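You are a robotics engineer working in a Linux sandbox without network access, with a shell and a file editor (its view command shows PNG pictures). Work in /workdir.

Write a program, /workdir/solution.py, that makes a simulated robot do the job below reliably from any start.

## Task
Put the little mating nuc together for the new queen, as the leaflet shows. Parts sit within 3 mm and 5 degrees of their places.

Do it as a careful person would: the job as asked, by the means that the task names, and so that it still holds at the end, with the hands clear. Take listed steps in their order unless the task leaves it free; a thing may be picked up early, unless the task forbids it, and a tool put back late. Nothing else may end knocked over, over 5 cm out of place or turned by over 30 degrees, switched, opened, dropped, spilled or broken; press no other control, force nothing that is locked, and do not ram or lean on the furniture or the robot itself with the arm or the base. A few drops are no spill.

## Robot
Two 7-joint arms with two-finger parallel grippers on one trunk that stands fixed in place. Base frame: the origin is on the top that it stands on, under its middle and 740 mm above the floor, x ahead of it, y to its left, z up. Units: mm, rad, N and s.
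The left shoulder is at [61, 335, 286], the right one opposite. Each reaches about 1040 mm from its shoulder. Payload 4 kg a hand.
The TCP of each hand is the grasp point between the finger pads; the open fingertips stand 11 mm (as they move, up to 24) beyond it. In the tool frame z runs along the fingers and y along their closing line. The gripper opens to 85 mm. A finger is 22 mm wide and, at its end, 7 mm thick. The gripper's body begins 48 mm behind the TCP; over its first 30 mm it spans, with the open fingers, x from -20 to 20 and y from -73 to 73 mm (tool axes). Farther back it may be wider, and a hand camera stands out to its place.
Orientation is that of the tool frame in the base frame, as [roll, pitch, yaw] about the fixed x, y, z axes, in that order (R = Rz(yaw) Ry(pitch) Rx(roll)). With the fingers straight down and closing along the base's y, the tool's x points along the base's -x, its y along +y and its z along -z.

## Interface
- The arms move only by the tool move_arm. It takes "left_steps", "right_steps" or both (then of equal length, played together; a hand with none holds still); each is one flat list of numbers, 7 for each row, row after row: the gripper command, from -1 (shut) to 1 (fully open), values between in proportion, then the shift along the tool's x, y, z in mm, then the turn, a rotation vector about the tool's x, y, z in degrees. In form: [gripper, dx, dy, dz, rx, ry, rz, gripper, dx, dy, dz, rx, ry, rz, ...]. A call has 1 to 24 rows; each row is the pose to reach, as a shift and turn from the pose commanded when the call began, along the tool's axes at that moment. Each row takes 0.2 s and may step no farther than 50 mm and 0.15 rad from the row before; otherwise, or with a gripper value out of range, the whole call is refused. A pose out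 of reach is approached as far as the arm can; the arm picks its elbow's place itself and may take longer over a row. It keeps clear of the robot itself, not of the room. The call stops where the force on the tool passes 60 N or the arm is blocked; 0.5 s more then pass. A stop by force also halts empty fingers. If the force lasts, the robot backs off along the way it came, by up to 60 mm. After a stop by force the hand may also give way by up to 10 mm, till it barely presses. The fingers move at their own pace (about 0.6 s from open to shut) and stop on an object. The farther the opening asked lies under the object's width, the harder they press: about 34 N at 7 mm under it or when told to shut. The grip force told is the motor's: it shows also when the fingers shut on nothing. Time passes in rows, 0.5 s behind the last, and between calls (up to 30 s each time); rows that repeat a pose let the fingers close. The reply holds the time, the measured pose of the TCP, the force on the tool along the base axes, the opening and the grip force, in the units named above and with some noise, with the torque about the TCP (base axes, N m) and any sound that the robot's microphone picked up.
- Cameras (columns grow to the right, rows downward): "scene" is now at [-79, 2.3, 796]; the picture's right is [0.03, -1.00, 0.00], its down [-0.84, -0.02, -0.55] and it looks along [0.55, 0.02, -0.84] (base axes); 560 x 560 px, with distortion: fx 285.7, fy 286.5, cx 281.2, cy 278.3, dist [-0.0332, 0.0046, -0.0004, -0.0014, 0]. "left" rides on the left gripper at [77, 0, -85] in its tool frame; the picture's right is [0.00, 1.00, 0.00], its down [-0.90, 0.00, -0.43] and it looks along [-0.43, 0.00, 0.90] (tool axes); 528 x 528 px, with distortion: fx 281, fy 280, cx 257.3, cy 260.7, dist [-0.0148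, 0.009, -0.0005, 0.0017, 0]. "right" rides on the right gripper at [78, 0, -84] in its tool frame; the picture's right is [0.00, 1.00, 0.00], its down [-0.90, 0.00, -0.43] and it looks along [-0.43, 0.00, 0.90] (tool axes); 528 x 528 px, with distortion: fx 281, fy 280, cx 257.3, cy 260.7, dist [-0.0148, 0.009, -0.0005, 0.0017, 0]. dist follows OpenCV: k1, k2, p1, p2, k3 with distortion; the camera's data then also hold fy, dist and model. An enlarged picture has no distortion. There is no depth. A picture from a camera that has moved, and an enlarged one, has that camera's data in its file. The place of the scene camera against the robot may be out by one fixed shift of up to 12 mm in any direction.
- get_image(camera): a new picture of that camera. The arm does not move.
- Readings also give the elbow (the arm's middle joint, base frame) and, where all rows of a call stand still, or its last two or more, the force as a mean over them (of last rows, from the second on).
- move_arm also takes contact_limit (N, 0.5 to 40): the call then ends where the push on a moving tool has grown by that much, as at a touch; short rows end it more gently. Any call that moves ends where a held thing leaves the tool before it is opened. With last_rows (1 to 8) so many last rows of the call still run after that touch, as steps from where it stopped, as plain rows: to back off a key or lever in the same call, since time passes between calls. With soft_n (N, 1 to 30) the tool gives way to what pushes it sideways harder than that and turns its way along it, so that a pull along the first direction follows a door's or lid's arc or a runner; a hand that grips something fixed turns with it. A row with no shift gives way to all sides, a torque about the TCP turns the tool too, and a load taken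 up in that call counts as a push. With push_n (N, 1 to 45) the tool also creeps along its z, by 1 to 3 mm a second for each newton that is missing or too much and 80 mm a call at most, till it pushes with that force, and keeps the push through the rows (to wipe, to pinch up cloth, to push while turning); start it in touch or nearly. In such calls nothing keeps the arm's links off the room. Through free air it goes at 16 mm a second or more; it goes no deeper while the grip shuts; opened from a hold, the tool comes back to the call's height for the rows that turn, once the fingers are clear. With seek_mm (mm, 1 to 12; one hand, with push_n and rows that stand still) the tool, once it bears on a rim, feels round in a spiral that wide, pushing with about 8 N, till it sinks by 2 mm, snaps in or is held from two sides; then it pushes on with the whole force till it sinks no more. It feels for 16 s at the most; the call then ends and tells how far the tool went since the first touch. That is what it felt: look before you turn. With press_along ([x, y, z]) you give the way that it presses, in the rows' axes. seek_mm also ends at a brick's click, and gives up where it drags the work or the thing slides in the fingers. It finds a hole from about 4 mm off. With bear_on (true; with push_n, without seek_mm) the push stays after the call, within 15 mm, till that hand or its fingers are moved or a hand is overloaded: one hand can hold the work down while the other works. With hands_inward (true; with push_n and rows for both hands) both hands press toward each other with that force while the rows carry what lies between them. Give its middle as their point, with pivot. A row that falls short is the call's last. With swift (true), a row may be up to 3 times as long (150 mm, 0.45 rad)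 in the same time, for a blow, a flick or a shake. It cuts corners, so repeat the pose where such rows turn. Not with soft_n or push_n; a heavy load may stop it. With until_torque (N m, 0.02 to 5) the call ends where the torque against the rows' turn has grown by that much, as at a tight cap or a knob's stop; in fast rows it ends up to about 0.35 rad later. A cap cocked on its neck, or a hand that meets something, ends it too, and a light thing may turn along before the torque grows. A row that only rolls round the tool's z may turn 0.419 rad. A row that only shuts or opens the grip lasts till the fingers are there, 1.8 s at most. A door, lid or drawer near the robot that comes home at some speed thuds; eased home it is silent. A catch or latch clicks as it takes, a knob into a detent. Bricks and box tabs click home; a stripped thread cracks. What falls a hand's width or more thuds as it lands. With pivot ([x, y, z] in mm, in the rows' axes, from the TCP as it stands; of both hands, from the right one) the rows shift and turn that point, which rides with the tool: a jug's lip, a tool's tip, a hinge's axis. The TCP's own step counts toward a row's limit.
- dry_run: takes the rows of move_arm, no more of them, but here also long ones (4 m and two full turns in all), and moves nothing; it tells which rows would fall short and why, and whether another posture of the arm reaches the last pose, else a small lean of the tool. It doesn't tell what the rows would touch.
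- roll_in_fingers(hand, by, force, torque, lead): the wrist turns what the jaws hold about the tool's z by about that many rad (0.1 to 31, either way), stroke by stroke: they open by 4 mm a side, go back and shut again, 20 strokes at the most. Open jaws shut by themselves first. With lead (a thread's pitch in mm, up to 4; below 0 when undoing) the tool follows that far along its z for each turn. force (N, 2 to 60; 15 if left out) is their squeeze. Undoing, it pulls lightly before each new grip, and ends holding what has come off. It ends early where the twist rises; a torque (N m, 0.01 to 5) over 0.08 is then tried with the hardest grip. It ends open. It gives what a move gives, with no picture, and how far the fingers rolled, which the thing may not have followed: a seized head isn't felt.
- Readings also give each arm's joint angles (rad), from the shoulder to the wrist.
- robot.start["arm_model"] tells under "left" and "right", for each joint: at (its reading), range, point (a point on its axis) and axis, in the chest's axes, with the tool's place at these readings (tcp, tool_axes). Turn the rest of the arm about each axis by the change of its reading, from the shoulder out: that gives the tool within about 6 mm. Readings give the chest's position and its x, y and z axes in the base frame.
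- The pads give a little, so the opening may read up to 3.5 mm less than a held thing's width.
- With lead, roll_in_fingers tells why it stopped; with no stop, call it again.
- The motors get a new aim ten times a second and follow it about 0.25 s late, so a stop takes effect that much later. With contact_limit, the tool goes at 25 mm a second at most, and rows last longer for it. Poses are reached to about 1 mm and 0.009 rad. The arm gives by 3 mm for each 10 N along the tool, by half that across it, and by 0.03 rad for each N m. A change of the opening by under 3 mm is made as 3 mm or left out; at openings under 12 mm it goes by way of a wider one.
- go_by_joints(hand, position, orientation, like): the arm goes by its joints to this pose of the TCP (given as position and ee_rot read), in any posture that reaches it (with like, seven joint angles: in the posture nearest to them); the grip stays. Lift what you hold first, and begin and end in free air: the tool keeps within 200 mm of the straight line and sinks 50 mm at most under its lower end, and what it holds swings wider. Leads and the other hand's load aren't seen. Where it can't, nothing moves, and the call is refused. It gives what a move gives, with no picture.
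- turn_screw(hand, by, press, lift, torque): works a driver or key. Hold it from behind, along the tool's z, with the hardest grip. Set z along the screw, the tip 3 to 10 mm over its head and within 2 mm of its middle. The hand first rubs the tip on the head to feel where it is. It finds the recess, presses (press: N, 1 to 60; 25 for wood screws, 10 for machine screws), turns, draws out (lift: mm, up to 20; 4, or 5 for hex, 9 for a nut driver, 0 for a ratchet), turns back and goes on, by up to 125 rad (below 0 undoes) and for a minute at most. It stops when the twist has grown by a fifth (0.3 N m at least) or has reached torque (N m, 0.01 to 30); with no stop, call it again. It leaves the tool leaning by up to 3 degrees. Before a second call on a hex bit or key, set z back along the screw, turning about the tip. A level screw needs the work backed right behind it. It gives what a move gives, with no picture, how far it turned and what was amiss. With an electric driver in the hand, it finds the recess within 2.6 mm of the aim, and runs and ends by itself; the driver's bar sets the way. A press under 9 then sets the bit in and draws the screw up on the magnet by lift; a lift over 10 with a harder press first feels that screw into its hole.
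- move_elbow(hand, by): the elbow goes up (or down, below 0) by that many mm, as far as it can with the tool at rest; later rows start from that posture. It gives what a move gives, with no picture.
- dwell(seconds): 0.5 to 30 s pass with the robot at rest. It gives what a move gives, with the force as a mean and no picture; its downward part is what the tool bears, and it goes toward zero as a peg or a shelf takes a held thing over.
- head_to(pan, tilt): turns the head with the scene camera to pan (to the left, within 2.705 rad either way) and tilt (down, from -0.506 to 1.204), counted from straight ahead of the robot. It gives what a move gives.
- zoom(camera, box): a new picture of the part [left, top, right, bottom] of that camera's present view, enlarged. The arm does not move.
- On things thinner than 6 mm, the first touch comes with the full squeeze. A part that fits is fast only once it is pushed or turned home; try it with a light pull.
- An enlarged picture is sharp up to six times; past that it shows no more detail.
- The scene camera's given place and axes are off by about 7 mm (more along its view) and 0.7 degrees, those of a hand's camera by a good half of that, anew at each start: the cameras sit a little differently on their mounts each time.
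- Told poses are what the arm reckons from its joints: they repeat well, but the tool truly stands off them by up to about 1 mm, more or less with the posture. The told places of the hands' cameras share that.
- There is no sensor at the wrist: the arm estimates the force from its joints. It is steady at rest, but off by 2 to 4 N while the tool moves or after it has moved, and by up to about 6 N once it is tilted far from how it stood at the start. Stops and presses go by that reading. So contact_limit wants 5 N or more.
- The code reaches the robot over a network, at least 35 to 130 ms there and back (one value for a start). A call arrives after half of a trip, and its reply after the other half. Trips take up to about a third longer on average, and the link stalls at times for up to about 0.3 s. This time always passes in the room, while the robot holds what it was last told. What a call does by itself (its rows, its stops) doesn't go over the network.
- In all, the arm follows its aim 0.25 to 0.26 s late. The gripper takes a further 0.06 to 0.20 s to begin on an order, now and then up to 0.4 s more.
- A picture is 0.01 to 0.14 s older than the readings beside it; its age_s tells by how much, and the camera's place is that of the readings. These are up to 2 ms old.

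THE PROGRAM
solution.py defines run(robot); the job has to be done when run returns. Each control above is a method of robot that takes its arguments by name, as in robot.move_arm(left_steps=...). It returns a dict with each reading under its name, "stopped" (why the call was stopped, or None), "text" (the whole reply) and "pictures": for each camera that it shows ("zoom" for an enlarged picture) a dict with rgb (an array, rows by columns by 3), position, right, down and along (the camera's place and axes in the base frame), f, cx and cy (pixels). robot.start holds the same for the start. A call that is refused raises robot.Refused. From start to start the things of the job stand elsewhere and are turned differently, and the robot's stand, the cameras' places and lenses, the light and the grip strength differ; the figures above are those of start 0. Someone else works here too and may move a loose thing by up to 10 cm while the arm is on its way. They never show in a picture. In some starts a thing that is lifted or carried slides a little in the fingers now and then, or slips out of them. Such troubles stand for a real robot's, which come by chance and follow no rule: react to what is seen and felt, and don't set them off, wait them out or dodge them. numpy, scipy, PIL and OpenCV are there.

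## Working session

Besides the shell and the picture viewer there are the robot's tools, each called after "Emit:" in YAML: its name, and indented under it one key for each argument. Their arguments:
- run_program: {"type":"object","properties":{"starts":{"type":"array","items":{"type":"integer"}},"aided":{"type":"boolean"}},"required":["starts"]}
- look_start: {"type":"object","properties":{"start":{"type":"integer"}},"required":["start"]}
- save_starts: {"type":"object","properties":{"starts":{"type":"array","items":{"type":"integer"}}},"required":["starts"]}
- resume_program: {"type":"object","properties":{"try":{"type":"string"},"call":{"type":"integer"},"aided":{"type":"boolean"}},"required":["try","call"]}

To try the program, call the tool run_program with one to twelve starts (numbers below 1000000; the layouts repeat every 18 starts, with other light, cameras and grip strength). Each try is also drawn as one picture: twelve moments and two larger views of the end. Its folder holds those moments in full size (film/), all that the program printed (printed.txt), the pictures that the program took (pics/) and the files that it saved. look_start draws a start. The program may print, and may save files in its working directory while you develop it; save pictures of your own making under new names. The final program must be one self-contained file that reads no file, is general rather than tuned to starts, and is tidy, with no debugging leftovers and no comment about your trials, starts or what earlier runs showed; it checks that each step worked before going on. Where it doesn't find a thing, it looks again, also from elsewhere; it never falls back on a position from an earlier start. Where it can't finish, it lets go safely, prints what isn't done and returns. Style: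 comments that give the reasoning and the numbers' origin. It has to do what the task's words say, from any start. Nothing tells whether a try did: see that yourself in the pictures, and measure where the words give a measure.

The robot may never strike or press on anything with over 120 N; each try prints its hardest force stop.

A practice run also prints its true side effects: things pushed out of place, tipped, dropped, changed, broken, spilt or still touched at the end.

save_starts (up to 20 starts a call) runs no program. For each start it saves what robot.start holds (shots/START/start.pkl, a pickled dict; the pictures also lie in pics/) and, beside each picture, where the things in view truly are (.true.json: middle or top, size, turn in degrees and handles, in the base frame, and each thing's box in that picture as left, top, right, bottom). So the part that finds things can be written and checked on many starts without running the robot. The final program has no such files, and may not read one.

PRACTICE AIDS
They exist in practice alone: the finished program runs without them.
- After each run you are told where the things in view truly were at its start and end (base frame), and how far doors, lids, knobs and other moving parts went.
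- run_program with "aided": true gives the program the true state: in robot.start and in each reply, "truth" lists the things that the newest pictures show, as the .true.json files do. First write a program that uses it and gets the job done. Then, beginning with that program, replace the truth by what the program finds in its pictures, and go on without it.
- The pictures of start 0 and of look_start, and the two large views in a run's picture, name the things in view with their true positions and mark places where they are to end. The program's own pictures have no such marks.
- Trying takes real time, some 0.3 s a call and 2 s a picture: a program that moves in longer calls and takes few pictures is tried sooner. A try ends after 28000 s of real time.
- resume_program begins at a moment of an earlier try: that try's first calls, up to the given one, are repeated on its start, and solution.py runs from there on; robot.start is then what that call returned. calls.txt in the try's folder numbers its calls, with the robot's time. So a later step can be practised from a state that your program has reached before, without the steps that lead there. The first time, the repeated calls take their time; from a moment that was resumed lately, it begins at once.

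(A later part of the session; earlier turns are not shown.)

```bash
cd /workdir && cat src/i_job.py
```

```text
# ---------------------------------------------------------------- the job

STEEPEST = 52  # degrees of lean; with more, the gripper's body comes down to the things around
HOVER = 55  # mm back from a grip, where the hand stops for a last look
TRIES = 9  # at one part


class Job(Watch):
    def __init__(self, robot):
        super().__init__(robot)
        self.restless = 0  # failed tries at the present part; each makes the next choice of grip more random
        self.onlooker = None  # the other hand while it watches a part go in; False if it can't
        self.finishes = {}  # what last_grips has worked out in the present try

    # ---- planning

    def at_stop(self, seat, stop, held):
        """The tool's pose for a part (held: its pose in the tool frame) at an offset from its seat."""
        return self.body.T @ pose(stop) @ seat @ inv(held)

    def strain(self, arm, tool):
        """The cost of a tool pose: for its lean, and for being near the ends of the arm's reach."""
        if lean(tool) > STEEPEST or not (arm.might_reach(tool) and arm.might_reach(backed(tool, HOVER))):
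            return np.inf
        span = np.linalg.norm(apply(tool, (0, 0, -310)) - arm.points[1])
        return lean(tool) / 40 + max(span - 640, 360 - span, 0) / 40

    def room(self, part, T, tool, width, more):
        """The gap around a gripper that comes up to a part at T, opened by so much more than its width, and shuts."""
        others = self.things(part) + [self.mast]
        coming = [self.gap(backed(tool, by), min(width + more, 85), others) for by in (0, 12, 30, HOVER)]
        # The part itself only has to pass between jaws that are open by 2 mm a side, so its gap is scaled up.
        own = [9 * self.gap(backed(tool, by), width + 4, [Thing(part.shape, T)]) - 3 for by in (0, 12)]
        return min(self.gap(tool, width, others), *coming, *own)

    def room_at_seat(self, part, seat, held, width):
        """The gap around the gripper as it lets go at the seat and leaves, and around the part just above the nuc."""
        tool = self.at_stop(seat, (0, 0, 0), held)
        others, loose = self.things(part) + [self.mast], self.things(part, self.body) + [self.mast]
        above = self.gap(self.at_stop(seat, part.stops[1], held), width, loose, Thing(part.shape, held))
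        return min(above, *(self.gap(backed(tool, by), width + RELEASE, others) for by in (0, 15, HOVER)))

    def way_in(self, arm, part, seat, held, width, start, q):
        """Rows that carry a part to its first stop, if the arm can also go on from there to the seat."""
        poses = [self.at_stop(seat, stop, held) for stop in (part.stops[0], (0, 0, 0))]
        way = self.route(arm, poses[0], start, q, Thing(part.shape, held), part, width)
        if way and arm.follow(way[1], rows_between(*poses) + rows_between(poses[1], backed(poses[1], HOVER))):
            return way[0]
        return None

    def lifted(self, part, tool, grip):
        """Up from a grip till the part is clear of its rack or whatever it lies among: straight up, unless something
        hangs over it and a slanting way is free."""
        others, load, ends = self.things(part), Thing(part.shape, inv(grip.T)), []
        least = min(self.gap(tool, grip.width, others, load), 0) - 2  # an overlap at the start is the pose's error
        for way in np.vstack([EZ, np.c_[0.7 * COMPASS, np.ones(8)]]):
            gaps = []
            for by in range(9, 140, 8):
                gaps.append(self.gap(pose(by * way) @ tool, grip.width, others, load))
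                if by > 24 and gaps[-1] > 8:
                    break
            ends.append(pose(by * way) @ tool)
            if min(gaps) > least:
                return ends[-1]
        return ends[0]

    def way_to_grip(self, arm, part, grip, opening):
        """Rows to just short of a grip, if the arm can also take the part up; with the pose and the joints then."""
        tool = part.T @ grip.T
        hover, up = backed(tool, HOVER), self.lifted(part, tool, grip)
        way = self.route(arm, hover, opening=opening)
        course = way and arm.follow(way[1], rows_between(hover, tool) + rows_between(tool, up))
        return course and (way[0], up, course[-1])

    def side_by_side(self, first, second):
        """The gap between the grippers of two grips on one part, while one comes and the other goes."""
        up = shift(z=1000)  # away from the table
        return min(self.gap(up @ backed(moving.T, by), min(moving.width + 12, 85),
                            [Thing(gripper_shape(round(still.width)), up @ still.T)])
                   for moving, still in ((first, second), (second, first)) for by in (0, 25))

    def last_grips(self, arm, part, beside=None, least=5):
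        """The grips with which this arm can put the part in, as (cost, grip), the cheap ones first. If the other
        hand's grip is given, only those that leave the least gap to that hand."""
        def strains(grip):
            return np.array([self.strain(arm, self.body.T @ seat @ grip.T) for seat in part.seats])

        def works(grip):
            costs = strains(grip)
            holds = [(part, part.seats[i], inv(grip.T), grip.width) for i in np.argsort(costs)[:3] if costs[i] < np.inf]
            with self.imagined(self.other(arm), *self.other(arm).home):
                return any(self.room_at_seat(*hold) > -0.5 and self.way_in(arm, *hold, *arm.home) for hold in holds)

        if (arm, part) not in self.finishes:
            options = [(grip.cost + strains(grip).min(), grip) for grip in part.grips]
            self.finishes[arm, part] = sorted(options, key=lambda option: option[0])[:80], lru_cache(None)(works)
        options, checked = self.finishes[arm, part]
        for cost, grip in options:
            if cost < np.inf and (gap := self.side_by_side(beside, grip) if beside else 20) > least and checked(grip):
                yield cost + max(20 - gap, 0) / 8, grip

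    def bent_grips(self, part):
        """For a part in a tight spot: its roomiest grips, bent in random steps for as long as the room grows."""
        def merit(grip):
            tool = part.T @ grip.T
            if lean(tool) > STEEPEST or bearing(part.shape, grip) < 30:
                return -np.inf
            return min(self.room(part, part.T, tool, grip.width, 8), 5)

        found = []
        for grip in sorted(part.grips, key=merit)[-10:]:
            best, amounts = merit(grip), np.zeros(4)
            for size in np.geomspace(1, 0.25, 70):
                tried = amounts + RANDOM.normal(0, size, 4) * (6, 1, 10, 4)
                if (gained := merit(grip.bent(*tried))) > best:
                    best, amounts = gained, tried
            found.append(grip.bent(*amounts))
        return found

    def ways_to_take(self, part, pressed):
        """The hand, the grip and the opening to take a part up with, for putting it in or else for handing it over,
        the best first. When pressed, it bends the grips, asks for less room, and may take the part to lay it down."""
        choice = part.grips + self.bent_grips(part) if pressed else part.grips
        least = 1 - 0.5 * self.restless if pressed else 1.2

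        @lru_cache(None)
        def pick_cost(grip):
            """The cost of the tight room, and by how much the jaws open beyond the width: 16 mm, or else 8."""
            gaps = [(self.room(part, part.T, part.T @ grip.T, grip.width, more), more) for more in (16, 8)]
            return min((max(6 - gap, 0) / 2 + (more < 16) if gap > least else np.inf, more) for gap, more in gaps)

        @lru_cache(None)
        def seat_cost(grip, number):
            gap = self.room_at_seat(part, part.seats[number], inv(grip.T), grip.width)
            return max(2 - gap, 0) if gap > -0.5 else np.inf

        def takeover_cost(arm, grip):
            return next(self.last_grips(self.other(arm), part, grip), [15 if pressed else np.inf])[0]

        def feasible(arm, grip, opening, number):
            with self.imagined(self.other(arm), *self.other(arm).parked):
                for start in ((arm.T, arm.q), arm.home):
                    with self.imagined(arm, *start):
                        way = self.way_to_grip(arm, part, grip, opening)
                    if way and (number is None or any(
                            self.way_in(arm, part, part.seats[number], inv(grip.T), grip.width, *onward)
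                            for onward in (way[1:], arm.home))):
                        return True
            return False

        options = []
        for arm, grip in itertools.product(self.arms.values(), choice):
            tool = part.T @ grip.T
            cost = grip.cost + self.strain(arm, tool) + apart(arm.T, tool) / 1000 + angle(arm.T, tool) / 400
            cost += 1.5 * self.restless * RANDOM.random()
            options.append((cost + 6, arm, grip, None))
            for number, seat in enumerate(part.seats):
                there = self.body.T @ seat @ grip.T
                options.append((cost + self.strain(arm, there) + angle(tool, there) / 400, arm, grip, number))
        # Best first: the costly checks are made only for an option that is still the cheapest without them.
        queue = [(cost, i, False) for i, (cost, *_) in enumerate(options) if cost < np.inf]
        heapq.heapify(queue)
        while queue:
            cost, i, checked = heapq.heappop(queue)
            _, arm, grip, number = options[i]
            extra, more = pick_cost(grip)
            if not checked:
                if extra < np.inf:
                    extra += takeover_cost(arm, grip) if number is None else seat_cost(grip, number)
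                if extra < np.inf:
                    heapq.heappush(queue, (cost + extra, i, True))
            elif feasible(arm, grip, min(grip.width + more, 85), number):
                yield arm, grip, min(grip.width + more, 85)

    def plan_entry(self, arm, part):
        """The seat for the part as this hand holds it and the rows to its first stop, or None."""
        tools = [self.at_stop(seat, (0, 0, 0), part.T) for seat in part.seats]
        costs = [self.strain(arm, tool) + angle(arm.T, tool) / 400 + self.restless * RANDOM.random() for tool in tools]
        for i in np.argsort(costs):
            if costs[i] < np.inf and self.room_at_seat(part, part.seats[i], part.T, part.grip.width) > -1.5:
                rows = self.way_in(arm, part, part.seats[i], part.T, part.grip.width, arm.T, arm.q)
                if rows:
                    return part.seats[i], rows
        return None

    def plan_meeting(self, giver, part):
        """The other hand's grip, and the giver's rows to a pose in the air where the hands lean toward each other."""
        taker, options = self.other(giver), []
        # Both arms reach these places. One beside the nuc is better, for what falls into the nuc is hard to get out.
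        places = np.array([(x, y, z) for x, z in ((380, 270), (470, 270), (560, 250), (420, 380))
                           for y in (0, 150, -150)])
        beside = BODY.distance(apply(inv(self.body.T), places) * (1, 1, 0))
        places = list(zip(places, np.clip(80 - beside, 0, 80) / 30 + (places[:, 2] + np.abs(places[:, 1]) / 2) / 200))
        for cost, grip in itertools.islice(self.last_grips(taker, part, Grip(inv(part.T), part.grip.width, 0), 3), 12):
            second = part.T @ grip.T
            across, down = unit(EZ - second[:3, 2]), unit(EZ + second[:3, 2] + 1e-3 * EX)
            R = Rotation.align_vectors([-giver.side * EY, -EZ], [across, down], [10, 1])[0].as_matrix()
            for (place, risk), yaw, pitch in itertools.product(places, (0, 25, -25),
                                                               (0, 25, -25, 50, -50, 90, -90, 135, -135, 180)):
                T = pose(place) @ turn(EZ, yaw) @ turn(EY, pitch) @ pose(R=R) @ pose(-second[:3, 3] / 2)
                steepest = max(lean(T), lean(T @ second))
                if steepest < 110 and giver.might_reach(T) and taker.might_reach(T @ second):
                    effort = steepest / 30 + abs(yaw) / 60 + angle(giver.T, T) / 300 + risk
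                    options.append((cost + effort + self.restless * RANDOM.random(), grip, T))
        for _, grip, T in sorted(options, key=lambda option: option[0])[:200]:
            way = self.route(giver, T)
            if way and giver.follow(way[1], rows_between(T, backed(T, 70))):
                with self.imagined(giver, T, way[1]):
                    tool = T @ part.T @ grip.T
                    second = self.route(taker, backed(tool, HOVER), opening=grip.width + 12)
                    if second and taker.follow(second[1], rows_between(backed(tool, HOVER), tool)):
                        return grip, way[0]
        return None

    def plan_laying(self, arm, part):
        """Rows to 12 mm over a free spot of the board, best of all so that one hand can take the part from there to
        its seat; or None."""
        others = self.obstacles(arm)
        spots = np.array([(x, y, MAT) for x in range(-380, 381, 40) for y in range(-120, 121, 40)])
        spots, inside = apply(self.board.T, spots), (BOARD.high - np.abs(spots))[:, :2].min(1)
        around = [Thing(RACKS, self.board.T)] + [t for t in others if t is not self.board]
        room = np.min([t.shape.distance(apply(inv(t.place(self.tools())), spots + 10 * EZ)) for t in around], 0)
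        room = np.minimum(np.minimum(room, inside) - part.shape.radius, 70)  # with 70 mm, it can be taken in any way
        last = [(a, *found) for a in self.arms.values() for found in itertools.islice(self.last_grips(a, part), 8)]
        rests = [pose(R=R) for R in sorted(part.shape.rests, key=lambda R: lean(pose(R=R) @ inv(part.T)))[:2]]
        # If the hand can't lie that flat, the part is set on an edge and tips over the rest of the way.
        flat = rests[0] @ inv(part.T)
        tipped = [turn(np.cross(flat[:3, 2], -EZ), lean(flat) - 35) @ rests[0]] if lean(flat) > 35 else []
        options = [(14, raised(part.source @ inv(part.T), 12))]  # a large part may fit only where it came from
        for R, i, yaw in itertools.product(rests + tipped, np.argsort(-room)[:50], range(0, 360, 45)):
            T = turn(EZ, heading(self.board.T) + yaw) @ R
            corners = apply(T, part.shape.corners)
            T = pose(spots[i] - (*corners[:, :2].mean(0), corners[:, 2].min())) @ T
            tool = T @ inv(part.T)
            if arm.might_reach(tool):
                onward = min([cost + self.strain(a, T @ grip.T) for a, cost, grip in last] + [6])
                onward = 12 if tipped and R is tipped[0] else onward
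                far = np.linalg.norm(spots[i] - middle_of(self.body))
                options.append((min(self.strain(arm, tool), 5) + onward + far / 300 - room[i] / 15, raised(tool, 12)))
        free = (tool for _, tool in sorted(options, key=lambda option: option[0])
                if self.gap(tool, part.grip.width + 12, others, part) > 8)
        return next((way[0] for tool in itertools.islice(free, 40) if (way := self.route(arm, tool))), None)
< truncated lines 243-303 >
... grip on the {part.name}")

    def reach_for(self, part):
        """Bring a hand to just short of a grip on the part; gives the hand and the grip, or None if there is no way."""
        for pressed in (False, True):
            for arm, grip, opening in itertools.islice(self.ways_to_take(part, pressed), 3):
                self.park(self.other(arm))
                if way := self.plan_or_tidy(arm, self.way_to_grip, part, grip, opening):
                    arm.asked = opening
                    self.travel(arm, way[0][-1], way[0])
                    return arm, grip
        return None

    def pick(self, part):
        part.sure = False
        found = self.reach_for(part)
        if found is None:
            raise Hemmed(f"there is no way to take the {part.name} and put it in")
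        (arm, grip), before = found, part.T
        opening = arm.asked
        score = self.track(part, part.views + [self.look(arm, middle_of(part), part.shape.radius + 25)])
        if score < SEEN * (1 if part.views else 2) or displacement(part.shape, before, part.T) > 7:
            raise Trouble(f"the {part.name} is not where it was")
        if self.room(part, part.T, part.T @ grip.T, grip.width, opening - grip.width) < -0.5 * self.restless:
            raise Hemmed(f"there is no room for the fingers at the {part.name}")
        part.source = part.T
        self.close_on(arm, part, grip, part.T)
        up = self.lifted(part, arm.T, grip)
        if not self.feel_to(arm, pose(15 * unit(up[:3, 3] - arm.T[:3, 3])) @ arm.T, force=18):
            self.let_go(arm, part, opening)
            raise Trouble(f"the {part.name} is caught on something")
        self.travel(arm, up, rows_between(arm.T, up, mm=25))
        self.track_held(part, [self.look(arm)], fresh=True)

    def let_go(self, arm, part, opening):
        """Open so far and draw back; once the fingers are clear they open fully, to be out of the camera's way."""
        part.T, part.holder, part.sure = part.place(self.tools()), None, False
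        self.jaws(arm, opening)
        clear, away = backed(arm.T, 14), backed(arm.T, HOVER)
        room = self.gap(away, 85, self.obstacles(arm)) > 10
        self.play(arm, [clear] + rows_between(clear, away, mm=25) + [away], then_open=85 if room else None)

    def hand_over(self, giver, part):
        """Pass the part to the other hand in the air, into a grip by which it can be put in."""
        taker = self.other(giver)
        self.park(taker)
        plan = self.plan_or_tidy(giver, self.plan_meeting, part)
        if plan is None:
            self.set_down(giver, part)
            raise Trouble(f"the {part.name} can't be put in as it was held")
        grip, rows = plan
        self.travel(giver, rows[-1], rows)
        self.track_held(part, [self.look(giver)])
        taker.asked = min(grip.width + 12, 85)
        seen = Thing(part.shape, part.place(self.tools()))  # the part as the taker's own camera places it
        self.travel(taker, backed(seen.T @ grip.T, HOVER))
        if self.track(seen, [self.look(taker, middle_of(seen), part.shape.radius + 25)], part) < SEEN / 2:
            self.set_down(giver, part)
            raise Trouble(f"the {part.name} is not held as was thought")
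        opening = part.grip.width + 12
        self.close_on(taker, part, grip, seen.T)
        self.jaws(giver, opening)
        self.play(giver, rows_between(giver.T, backed(giver.T, 70), mm=20))
        self.park(giver)
        self.track_held(part, [self.look(taker)], fresh=True)

    def set_down(self, arm, part):
        self.park(self.other(arm))
        rows = self.plan_or_tidy(arm, self.plan_laying, part)
        if not rows:
            raise Trouble(f"there is no place to lay the {part.name} down")
        self.travel(arm, rows[-1], rows)
        self.feel_to(arm, raised(rows[-1], -13), mm=2)
        self.let_go(arm, part, part.grip.width + 12)

    def make_room(self, part):
        """Lay aside the loose part that is in the way of the most grips on this one; if there is none, push this one
        away from what it lies against."""
        holds = [(part.T @ grip.T, grip.width + 8) for grip in part.grips if lean(part.T @ grip.T) < STEEPEST]
        holds = [hold for hold in holds if self.gap(*hold, [self.board, self.body]) > -2]
        blame = {other: sum(self.gap(*hold, [other]) < min(self.gap(*hold, []), 2) for hold in holds)
                 for other in self.parts if other is not part and other.T is not None and other.holder is None}
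        if any(blame.values()):
            other = max(blame, key=blame.get)
            self.find(other)
            self.pick(other)
            self.set_down(self.arms[other.holder], other)
        elif plan := self.plan_push(part):
            arm, tool, way = plan
            self.park(self.other(arm))
            arm.asked = 0
            self.travel(arm, backed(tool, HOVER))
            if not self.feel_to(arm, backed(tool, -3)):
                self.play(arm, [raised(arm.T, 1)])
            self.feel_to(arm, pose(way) @ arm.T, force=10)
            self.play(arm, rows_between(arm.T, backed(pose(-5 * unit(way)) @ arm.T, HOVER), mm=20))
            part.T, part.views = pose(way * 0.7) @ part.T, []  # as a rule it turns and lags behind

    def call_onlooker(self, arm, part, seat):
        """Bring the other hand to where it sees the part going in, if it can get there and hasn't been called yet."""
        if self.onlooker is None:
            self.onlooker = False
            with suppress(Trouble):
                points = apply(self.body.T @ raised(seat, part.stops[1][2]), part.shape.hull)
                self.go_and_see(self.other(arm), points, (), (65, 55, 75), (300, 360), [part, self.body], 35)
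                self.onlooker = self.other(arm)

    def sight(self, arm, part, seat, close=False):
        """Measure the held part and the body in the same pictures, so that the camera's own errors cancel."""
        key, anchor, before = apply(part.place(self.tools()), part.key), part.anchor, self.body.T
        views = [self.look(arm, key, 70)] if close and part.shape.radius < 100 else []
        views.append(self.look(arm))
        if not self.onlooker and self.track_held(part, views) > 2.5:  # so large a slip needs two eyes to measure it
            self.call_onlooker(arm, part, seat)
            if self.onlooker:
                part.anchor = anchor
        side = self.onlooker and self.look(self.onlooker, middle_of(self.body) + 40 * EZ, 170)
        # A body that was moved far fits in many wrong places; it needs a proper search.
        score = self.track(self.body, [side] if side else views)
        self.body.sure = score > 0.75 * SEEN and displacement(BODY, before, self.body.T) < 7
        if not self.body.sure:
            raise Trouble("the nuc body is not where it was")
        if side:
            self.track_held(part, views, side=side)

    def misfit(self, part, lower=0):
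        """How far a part, set so many mm lower, is from its seat, where 1 is the task's 3 mm or 5 degrees."""
        T = raised(inv(self.body.T) @ part.place(self.tools()), -lower)
        return min(max(np.linalg.norm(apply(T, part.shape.middle) - apply(seat, part.shape.middle)) / 3,
                       (tilt(T) if part.round else angle(T, seat)) / 5) for seat in part.seats)

    def try_entry(self, arm, part, seat, stops, nudge):
        """Lower the part from stop to stop, setting it right on the way; tells whether it got home."""
        def tool(stop):
            return unturned(self.at_stop(seat, stop + nudge, part.T), arm.T, apply(part.T, part.key))

        def lower(above, stop, force=7, mm=3):
            return self.feel_to(arm, tool(stop), force, mm, tool(above)) and arm.T[2, 3] < tool(stop)[2, 3] + 1.5

        above = stops[0]
        for number, stop in enumerate(stops[1:]):
            if not lower(above, stop, mm=3 if number else 5):
                return False
            self.sight(arm, part, seat, close=not number)
            off = apply(arm.T @ part.T, part.key) - apply(tool(stop) @ part.T, part.key)
            if number and displacement(part.shape, arm.T @ part.T, tool(stop) @ part.T) > 3:
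                return False  # a corner is caught, and the part turns in the fingers
            above = stop
            if not number and (np.linalg.norm(off[:2]) > 0.6 or angle(arm.T, tool(stop)) > 0):
                above = stop - 3 * EZ  # the last free millimetres serve to set it right
                lower(stop, above)
        # A part that is home stops the hand within a millimetre or two of where it should, or slips a little.
        if lower(above, 3 * EZ, part.push, 3 if above[2] < 30 else 5):
            lower(3 * EZ, -5 * EZ, part.push, 1.5)
        reached = (inv(self.body.T) @ arm.T @ part.T)[2, 3] - seat[2, 3]
        if not -3.7 < reached < 2.2:
            return False
        self.track_held(part, [self.look(arm)])  # it may have stayed behind while the fingers slid on
        return self.misfit(part, reached) < 0.9

    def rise_to(self, arm, part, seat, stop):
        """Straight up, till the part is at least as high as this stop."""
        rise = self.at_stop(seat, stop, part.T)[2, 3] - arm.T[2, 3]
        if rise > 0:
            self.play(arm, rows_between(arm.T, raised(arm.T, rise), mm=10))

    def seat_part(self, arm, part, seat):
        """Try the entry till it works: three times as measured, then a little to each side. Tells whether it did."""
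        stops, self.onlooker = part.stops, None
        nudges = [0 * EX] * 3 + [mm * sign * way for mm in (0.8, 1.6) for way in part.nudges for sign in (1, -1)]
        for count, nudge in enumerate(nudges):
            # The roof hides the body from the hand that holds it; and two eyes may do what one has failed at.
            if count == (0 if part.shape is ROOF or self.restless else 2):
                self.call_onlooker(arm, part, seat)
            for _ in range(3):
                self.sight(arm, part, seat)
                goal = self.at_stop(seat, stops[0], part.T)
                if displacement(part.shape, arm.T @ part.T, goal @ part.T) < 4:
                    break
                if self.room_at_seat(part, seat, part.T, part.grip.width) < -1.5:
                    return False
                self.feel_to(arm, goal)
            if self.try_entry(arm, part, seat, stops, nudge):
                return True
            stops = [part.stops[1] + 6 * EZ] + part.stops[1:]
            self.rise_to(arm, part, seat, stops[0])
        return False

    def insert(self, arm, part, seat, rows):
        self.travel(arm, rows[-1], rows)
        try:
            if not self.seat_part(arm, part, seat):
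                self.body.sure = False
                raise Trouble(f"the {part.name} does not go in")
        except Trouble:
            if part.held:
                self.rise_to(arm, part, seat, part.stops[0])
            raise
        self.let_go(arm, part, part.grip.width + RELEASE)
        # The touch has told that it is in. It could still have come up with the fingers, or fallen over.
        view = self.look(arm)
        self.track(self.body, [view])
        part.T = placed = self.body.T @ seat
        there, in_sight = agreement([view], part, self.things()), len(view.outline(part, self.things(part))) > 60
        best = self.track(part, [view])
        if in_sight and (best < SEEN / 2 or (self.misfit(part) > 0.8 and there < 0.75 * best)):
            raise Trouble(f"the {part.name} may not sit right")
        part.T = placed

    def install(self, part):
        self.find(self.body)
        self.finishes.clear()
        for arm in self.arms.values():  # a hold that has had its chances is given up
            held = self.load(arm)
            if held and (held is not part or (self.restless and self.restless % 2 == 0)):
                self.set_down(arm, held)
        if not part.held:
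            self.find(part, afresh=self.restless in (1, 4))
            if self.misfit(part) < 3 and part.views:
                self.track(self.body, part.views)
            if self.misfit(part) < 0.85:
                return
            try:
                self.pick(part)
            except Hemmed:
                if self.restless:
                    self.make_room(part)
                raise
        self.park(self.other(self.arms[part.holder]))
        plan = self.plan_or_tidy(self.arms[part.holder], self.plan_entry, part)
        if plan is None:
            self.hand_over(self.arms[part.holder], part)
            plan = self.plan_or_tidy(self.arms[part.holder], self.plan_entry, part)
        if plan is None:
            raise Trouble(f"there is no way to the {part.name}'s place")
        self.insert(self.arms[part.holder], part, *plan)

    def get_bearings(self):
        """Survey the table, anew if that goes wrong; tells whether it worked."""
        for _ in range(3):
            for thing in (self.board, self.leaflet, self.body, *self.parts):
                thing.T = None
            try:
                self.survey()
                return True
            except Exception as trouble:
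                print(f"Looking again: {trouble}")
        return False

    def work_through(self, step):
        """Put in the parts of one step; one that can't be taken now waits for the others. Returns those left."""
        left, failures = list(step), {part: 0 for part in step}
        while left and failures[left[0]] < TRIES:
            part = left[0]
            self.restless = max(failures[part] - 1, 0)
            try:
                self.install(part)
            except Exception as trouble:  # a refused call or a fit that breaks down is a failed try like any other
                print(f"Trying again: {trouble}")
                failures[part] += 1
                if not part.held:
                    left.append(left.pop(0))
                continue
            part.T, part.holder = inv(self.body.T) @ part.T, self.body
            left.remove(part)
            print(f"The {part.name} is in.")
        return left

    def clear_away(self):
        """Lay down what is still held and take both hands away."""
        for arm in self.arms.values():
            for action in (lambda: self.load(arm) and self.set_down(arm, self.load(arm)), lambda: self.park(arm)):
                try:
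                    action()
                except (Trouble, self.robot.Refused) as trouble:
                    print(f"While clearing away: {trouble}")


def run(robot):
    job = Job(robot)
    if job.get_bearings():
        for step in job.steps:
            if job.work_through(step):  # a part is left out, and the next step would shut it out for good
                break
    job.clear_away()
    missing = [part.name for part in job.parts if part.holder is not job.body]
    print("Not done: " + ", ".join(missing) if missing else "The nuc is put together.")
```

```bash
cd /workdir && sed -n 243,305p src/i_job.py
```

```text
    def plan_push(self, part):
        """For a part that lies against something: a hand, its pose with the shut fingertips behind the part, and the
        level shift that would push the part into the open; or None."""
        skin, middle = part.shape.skin, middle_of(part)
        spots, normals = apply(part.T, skin["points"]), skin["normals"] @ part.T[:3, :3].T
        tall = self.things(part, self.board) + [self.mast]
        around = tall + [Thing(RACKS, self.board.T)]

        def gap_at(way, things):
            points = apply(pose(way) @ part.T, part.shape.probes)
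            return min(t.shape.distance(apply(inv(t.place(self.tools())), points)).min() for t in things)

        def free(arm, tool, way):
            gaps = [self.gap(pose(k * way) @ tool, 0, around) for k in np.linspace(0, 1, 5)]
            if min(*gaps, self.gap(tool, 0, [part])) > 2:
                with self.imagined(self.other(arm), *self.other(arm).parked):
                    return self.route(arm, backed(tool, HOVER))
            return None

        least, options = min(gap_at(0 * EX, around), 0) - 1.5, []
        for degrees, length in itertools.product(range(0, 360, 15), (50, 85, 120)):
            way = apply(turn(EZ, degrees), length * EX)
            inside = (BOARD.high - np.abs(apply(inv(self.board.T), middle + way)))[:2].min()
            gain = min(gap_at(way, tall), inside, 60) - gap_at(0 * EX, tall)
            if gain > 10 and min(gap_at(k * way, around) for k in np.linspace(0.1, 1, 7)) > least:
                # A push that is out of line with the part's middle turns it more than it moves it.
                behind = spots[normals @ unit(way) < -0.75]
                aside = np.abs((behind - middle) @ unit(np.cross(EZ, way)))
                options += [(aside[i] - gain + length / 10, behind[i], way) for i in np.argsort(aside)[:8]]
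        for _, spot, way in sorted(options, key=lambda option: option[0])[:60]:
            for slant, yaw, arm in itertools.product((0, 20, -20), range(0, 360, 90), self.arms.values()):
                tool = turn(way, slant) @ turn(EZ, yaw + np.degrees(np.arctan2(way[1], way[0]))) @ DOWN
                tool = backed(pose(spot - 20 * unit(way)) @ tool, fingertip(0))
                tool = raised(tool, max(spot[2] - 4, MAT + 2) - apply(tool, gripper_probes(0)[0])[:, 2].min())
                if free(arm, tool, way):
                    return arm, tool, way
        return None

    # ---- doing

    def close_on(self, arm, part, grip, T):
        """Feel the way to a grip on a part at T and shut the jaws; they must stop at the part's width."""
        tool, opening = T @ grip.T, arm.asked
        self.play(arm, rows_between(arm.T, backed(tool, 22), mm=17))
        goal = unturned(tool, arm.T, fingertip(grip.width) * EZ)
        if self.feel_to(arm, goal, start=backed(goal, 22)) and (apart(arm.T, goal) < 1.2 or self.feel_to(arm, goal)):
            if not part.round and bearing(part.shape, grip.bent(0, -2, 0, 0)) < 0.6 * bearing(part.shape, grip):
                # For so shallow a grip the tips feel for the ground, and back off by as far as shutting swings them.
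                swing = fingertip(grip.width) - fingertip(opening)
                touched = not self.feel_to(arm, backed(goal, -4 - swing), mm=1.5)
                self.play(arm, [backed(arm.T, swing + 0.5)])
                T = arm.T @ inv(grip.T) if touched else T
            self.jaws(arm, 0)
            if max(grip.width - 4, 0.8) < arm.opening < grip.width + 2.5:
                part.holder, part.grip, part.views = arm.name, grip, []
                part.T = part.anchor = pinched(part, inv(arm.T) @ T)
                return
            self.jaws(arm, opening)
        self.play(arm, rows_between(arm.T, backed(tool, HOVER), mm=20))
        raise Trouble(f"the {arm.name} hand got no proper grip on the {part.name}")

    def reach_for(self, part):
```

```bash
cd /workdir && cat src/00_head.py src/g_cell.py
```

```text
"""Put the mating nuc together in the leaflet's order: body, queen excluder, feeder, three comb frames, the two slides,
crown board, cork and cell plug, roof.

Every thing is modelled as a few convex solids. It is found in the pictures by its colours, and placed by fitting the
model's edges to the pictures' edges. The fits have a millimetre of play or less, so a carried part and the nuc are
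measured in the same pictures, and the part is lowered by feel. A part that lies awkwardly is passed from hand to hand.
After any trouble the part and the nuc are sought anew, and the step begins again from where they are then.
"""
import heapq
import itertools
from contextlib import contextmanager, suppress
from functools import cached_property, lru_cache

import cv2
import numpy as np
from scipy.spatial import ConvexHull
from scipy.spatial.transform import Rotation


# ---------------------------------------------------------------- moving and looking

RELEASE = 5  # mm by which the jaws open to let go in the nuc; there is no room for more beside the end frames


def lean(T):
    """Degrees by which a tool's fingers point off straight down."""
    return 180 - tilt(T)


def backed(T, by):
    return T @ shift(z=-by)


def unturned(goal, T, key):
    """The goal in the orientation of T if that is near enough, with the key point (tool frame) kept in its place.

    The wrist's joints stick within 0.009 rad, so asking for a smaller turn only shakes the tool about.
    """
    return goal if angle(T, goal) > 0.6 else pose(apply(goal, key) - T[:3, :3] @ key, T[:3, :3])


class Cell:
    """The robot among the things on the table: it knows where they are, moves clear of them and looks at them."""

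    def __init__(self, robot):
        self.robot = robot
        self.arms = {name: Arm(name, robot.start) for name in ("left", "right")}
        self.scene = Camera("scene")
        self.board, self.leaflet, self.body = Thing(BOARD), Thing(LEAFLET, slack=25), Part("nuc body", BODY)
        self.steps = list_steps()
        self.parts = [part for step in self.steps for part in step]
        self.mast = Thing(MAST, np.eye(4))
        self.spare = 0  # mm more room for the links in a plan for later, when the real posture will differ a little

    def other(self, arm):
        return self.arms["left" if arm.name == "right" else "right"]

    def tools(self):
        return {name: arm.T for name, arm in self.arms.items()}

    def things(self, *but):
        """All things whose poses are known, but these."""
        return [t for t in (self.board, self.leaflet, self.body, *self.parts)
                if t.T is not None and t not in but and not (self.body in but and t.holder is self.body)]

    def load(self, arm):
        return next((part for part in self.parts if part.holder == arm.name), None)

    # ---- room

    def gap(self, T, opening, obstacles, load=None):
        """The narrowest gap, up to 40 mm, from a gripper at T and its load (a thing in the tool frame) to the table
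        and the obstacles."""
        points, room = gripper_probes(round(opening))
        if load is not None:
            points = np.vstack([points, apply(load.T, load.shape.probes)])
            room = np.append(room, np.zeros(len(load.shape.probes)))
        gap = min(40, (points @ T[2, :3] + T[2, 3] - room).min())
        for thing in obstacles:
            shape, relative = thing.shape, inv(thing.place(self.tools())) @ T
            reach = np.maximum(shape.high - shape.middle, 0) + 45 + thing.slack
            if np.any(np.abs(apply(relative, (0, 0, -50)) - shape.middle) > reach + 200):
                continue
            local = apply(relative, points)
            near = np.all(np.abs(local - shape.middle) < reach, 1)
            if near.any():
                gap = min(gap, (shape.distance(local[near]) - room[near]).min() - thing.slack)
                if gap < 15 and shape.radius < 100:  # a thin part could slip between the gripper's probes
                    gap = min(gap, gripper_shape(round(opening)).distance(apply(inv(relative), shape.probes)).min())
        return gap

    def obstacles(self, arm, *but):
        """What this arm has to keep clear of: the things, the mast and the other hand."""
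        other = self.other(arm)
        return self.things(self.load(arm), *but) + [self.mast, Thing(gripper_shape(round(other.opening)), other.T)]

    def links_clear(self, arm, q):
        mine, theirs = arm.balls(q)[6:, :3], self.other(arm).balls(self.other(arm).q)[:, :3]
        mine = np.vstack([mine, apply(arm.chain(q)[0], [(60, 0, -110), (0, 0, -90)])])
        gaps = [np.linalg.norm(mine[:, None] - theirs, axis=2).min() - 122, mine[:-2, 2].min() - 125]
        if self.leaflet.T is not None:
            gaps.append(LEAFLET.distance(apply(inv(self.leaflet.T), mine[:-2])).min() - 66)
        return min(gaps) > self.spare

    def route(self, arm, goal, start=None, q=None, load=None, but=None, opening=None):
        """Rows to the goal through free air, and the joints there; None if there is no way.

        The straight way is tried first, then ways up, over and down, each with the wrist rolling either way round.
        """
        start, q, load = (arm.T, arm.q, self.load(arm)) if start is None else (start, q, load)
        obstacles, opening = self.obstacles(arm, but), min(opening or arm.asked or arm.opening, 85)
        points = gripper_probes(round(opening))[0]
        if load is not None:
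            points = np.vstack([points, apply(load.T, load.shape.corners)])
        ends = (start, goal)
        lows = [apply(T, points)[:, 2].min() for T in ends]
        near = [min(12, self.gap(T, opening, obstacles, load) - 1.5) for T in ends]
        # What isn't modelled, or has been moved unseen, is 116 mm high at most; the leaflet is 265 mm high.
        for height in (0, 135, 200, 310)[int(min(lows) < 125 and apart(start, goal) > 130):]:
            up, over = (arm.pulled_in(raised(T, height - low)) if low < height else T for T, low in zip(ends, lows))
            for long_way in (False, True):
                legs = [rows_between(start, up) + [up] if up is not start else [], rows_between(up, over, long_way),
                        [over] + rows_between(over, goal) if over is not goal else []]
                wanted = np.repeat([near[0], 12 if height else min(near), near[1]], [len(leg) for leg in legs])
                rows = sum(legs, [])
                course = arm.follow(q, rows)
                if course is None:
                    continue
                halves = [nudged(A, step_between(A, B) / 2) for A, B in zip([start] + rows, rows)]
                wanted = np.minimum(wanted, np.maximum(min(near), [min(apart(T, E) for E in ends) / 4 for T in halves]))
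                checks = [*zip(rows, wanted), *zip(halves, wanted)]
                if (all(self.gap(T, opening, obstacles, load) >= least for T, least in checks)
                        and all(self.links_clear(arm, joints) for joints in course[::-2])):
                    return rows, course[-1]
        return None

    @contextmanager
    def imagined(self, arm, T, q):
        """For planning: as if the arm stood so."""
        real = arm.T, arm.q, self.spare
        arm.T, arm.q, self.spare = T, q, 5
        try:
            yield
        finally:
            arm.T, arm.q, self.spare = real

    # ---- moves

    def take_in(self, reply):
        for arm in self.arms.values():
            arm.read(reply)
            part = self.load(arm)
            if part is not None and arm.asked == 0 and arm.opening < max(part.grip.width - 5, 0.5):
                part.last, arm.asked = apply(arm.T @ part.T, part.shape.middle), part.grip.width + RELEASE
                part.T, part.holder, part.sure = None, None, False
                raise Trouble(f"the {part.name} has left the fingers")

    def play(self, arm, rows, then_open=None, **options):
        """Run the tool through these poses, and in the last set another opening if one is given.
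        Tells why the robot stopped early, or None."""
        for first in range(0, len(rows), 20):  # 20 rows turn by less than half a turn
            moves = [inv(arm.T) @ row for row in rows[first:first + 20]]
            steps = [float(x) for M in moves for x in (arm.asked / 42.5 - 1, *M[:3, 3], *np.degrees(rotvec(M)))]
            if then_open and first + 20 >= len(rows):
                arm.asked, steps[-7] = then_open, then_open / 42.5 - 1
            reply = self.robot.move_arm(**{f"{arm.name}_steps": steps}, **options)
            self.take_in(reply)
            if reply["stopped"]:
                return reply["stopped"]
        return None

    def jaws(self, arm, opening):
        arm.asked = min(opening, 85)
        self.play(arm, [arm.T])

    def feel_to(self, arm, goal, force=7, mm=5, start=None):
        """A slow straight move that ends at a touch; tells whether it got there. If the tool is not quite at the
        given start, the first row brings it onto the line."""
        return self.play(arm, rows_between(arm.T if start is None else start, goal, mm=mm), contact_limit=force) is None

    def travel(self, arm, goal, rows=None):
        if rows is None:
            rows = (self.route(arm, goal) or [None])[0]
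        if rows is None:
            raise Trouble(f"the {arm.name} hand has no free way")
        stopped = self.play(arm, rows)
        if stopped or apart(arm.T, goal) > 12 or angle(arm.T, goal) > 3:
            raise Trouble(f"the {arm.name} hand did not arrive: {stopped or 'it fell short'}")

    def park(self, arm, tidy=False):
        """Put the hand out of the way. Tidy, or with its joints wound up: into the home posture too."""
        home, q = arm.home
        if apart(arm.T, home) > 20:
            roll = heading(pose(R=Rotation.align_vectors([-EZ], [arm.T[:3, 2]])[0].as_matrix()) @ arm.T @ DOWN)
            for more in (0, 60, -60, 120, -120, 180):
                goal = pose(home[:3, 3]) @ turn(EZ, roll + more) @ DOWN
                way = self.route(arm, goal)
                if way:
                    self.travel(arm, goal, way[0])
                    break
            else:
                self.play(arm, rows_between(arm.T, arm.pulled_in(raised(arm.T, max(0, 370 - arm.T[2, 3])))))
                tidy = True
        wound_up = np.abs(arm.q[[0, 2, 4]]).max() > 1.7 or arm.q[[1, 5]].min() < 0
        if tidy or (wound_up and self.load(arm) is None):
            turned = Rotation.from_matrix(home[:3, :3]).as_euler("xyz")
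            with suppress(self.robot.Refused):  # then nothing has moved, and the plans start from this posture
                self.take_in(self.robot.go_by_joints(hand=arm.name, position=home[:3, 3].tolist(),
                                                     orientation=turned.tolist(), like=q.tolist()))
        arm.parked = arm.T, arm.q

    def plan_or_tidy(self, arm, plan, *arguments):
        """Make a plan for an arm; if there is one only from the home posture, go there first."""
        found = plan(arm, *arguments)
        if not found:
            with self.imagined(arm, *arm.home):
                hopeful = plan(arm, *arguments)
            if hopeful:
                self.park(arm, tidy=True)
                found = plan(arm, *arguments)
        return found

    # ---- looks

    def look(self, arm, target=None, radius=None):
        """A picture from a hand's camera (or with None from the scene camera), enlarged round a target if given."""
        camera = arm.camera if arm else self.scene
        first = self.robot.start["pictures"][camera.name]
        size = len(first["rgb"])
        centre, half = np.full(2, size / 2), size / 2
        if target is not None:
            T = (arm.T @ arm.eye if arm else View(first, camera).told) @ camera.mount
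            *across, depth = apply(inv(T), target)
            scale = first["f"] / max(depth, 1)
            half = np.clip(radius * scale, size / 12, size / 2)  # six times enlarged is the most that shows more
            centre = np.clip((first["cx"], first["cy"]) + scale * np.array(across), half, size - half)
        picture = self.robot.zoom(camera=camera.name, box=[*map(float, centre - half), *map(float, centre + half)])
        balls = np.vstack([a.balls(a.q)[:None if a is not arm else -4] for a in self.arms.values()])
        openings = {name: a.opening for name, a in self.arms.items()}
        view = View(picture["pictures"]["zoom"], camera, self.tools(), openings, balls)
        if arm:  # the joints' readings place the camera more truly than the picture's data do
            view.told = arm.T @ arm.eye
        return view

    def go_and_see(self, arm, points, earlier=(), slants=(35,), distances=(220, 300), subjects=(), room=15):
        """Bring the hand's camera to where it sees these points well, from another side than the earlier views."""
        target, options = (points.min(0) + points.max(0)) / 2, []
        for azimuth, slant, distance in itertools.product(range(0, 360, 30), slants, distances):
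            # The target is put 13.5 degrees off the tool's axis, where the fingers hide the least around it.
            T = turn(EZ, azimuth) @ turn(EY, 13.5 - slant) @ DOWN
            sight = apply(T @ turn(EY, -13.5), EZ)
            T[:3, 3] = target - distance * sight - T[:3, :3] @ arm.eye[:3, 3]
            alike = max([unit(target - view.T[:3, 3]) @ sight for view in earlier], default=0)
            if arm.might_reach(T):
                effort = apart(arm.T, T) / 400 + angle(arm.T, T) / 150 + RANDOM.random() / 3
                loss = 12 * max(alike - 0.65, 0) + (distance - distances[0]) / 100 + abs(slant - slants[0]) / 30
                options.append((effort + loss, T))
        obstacles, other, good = self.obstacles(arm), self.other(arm), []
        if self.gap(arm.T, 85, obstacles) > 15:  # open fingers hide less
            arm.asked = 85
        for cost, T in sorted(options, key=lambda option: option[0]):
            if len(good) < 14 and self.gap(T, arm.asked, obstacles) > room:
                hidden = covered(apply(T, arm.eye[:3, 3]), points, [t for t in obstacles if t not in subjects],
                                 self.tools(), other.balls(other.q))
                good.append((cost + 5 * hidden.mean(), T))
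        for _, T in sorted(good, key=lambda option: option[0]):
            way = self.route(arm, T)
            if way:
                return self.travel(arm, T, way[0])
        raise Trouble(f"the {arm.name} hand finds no place to look from")

    def free_arm_for(self, point):
        """The empty hand that is nearer to a point; the other one makes room."""
        arm = min((a for a in self.arms.values() if self.load(a) is None),
                  key=lambda a: np.linalg.norm(a.points[1] - point) + np.linalg.norm(a.T[:3, 3] - point) / 4)
        self.park(self.other(arm))
        return arm
```

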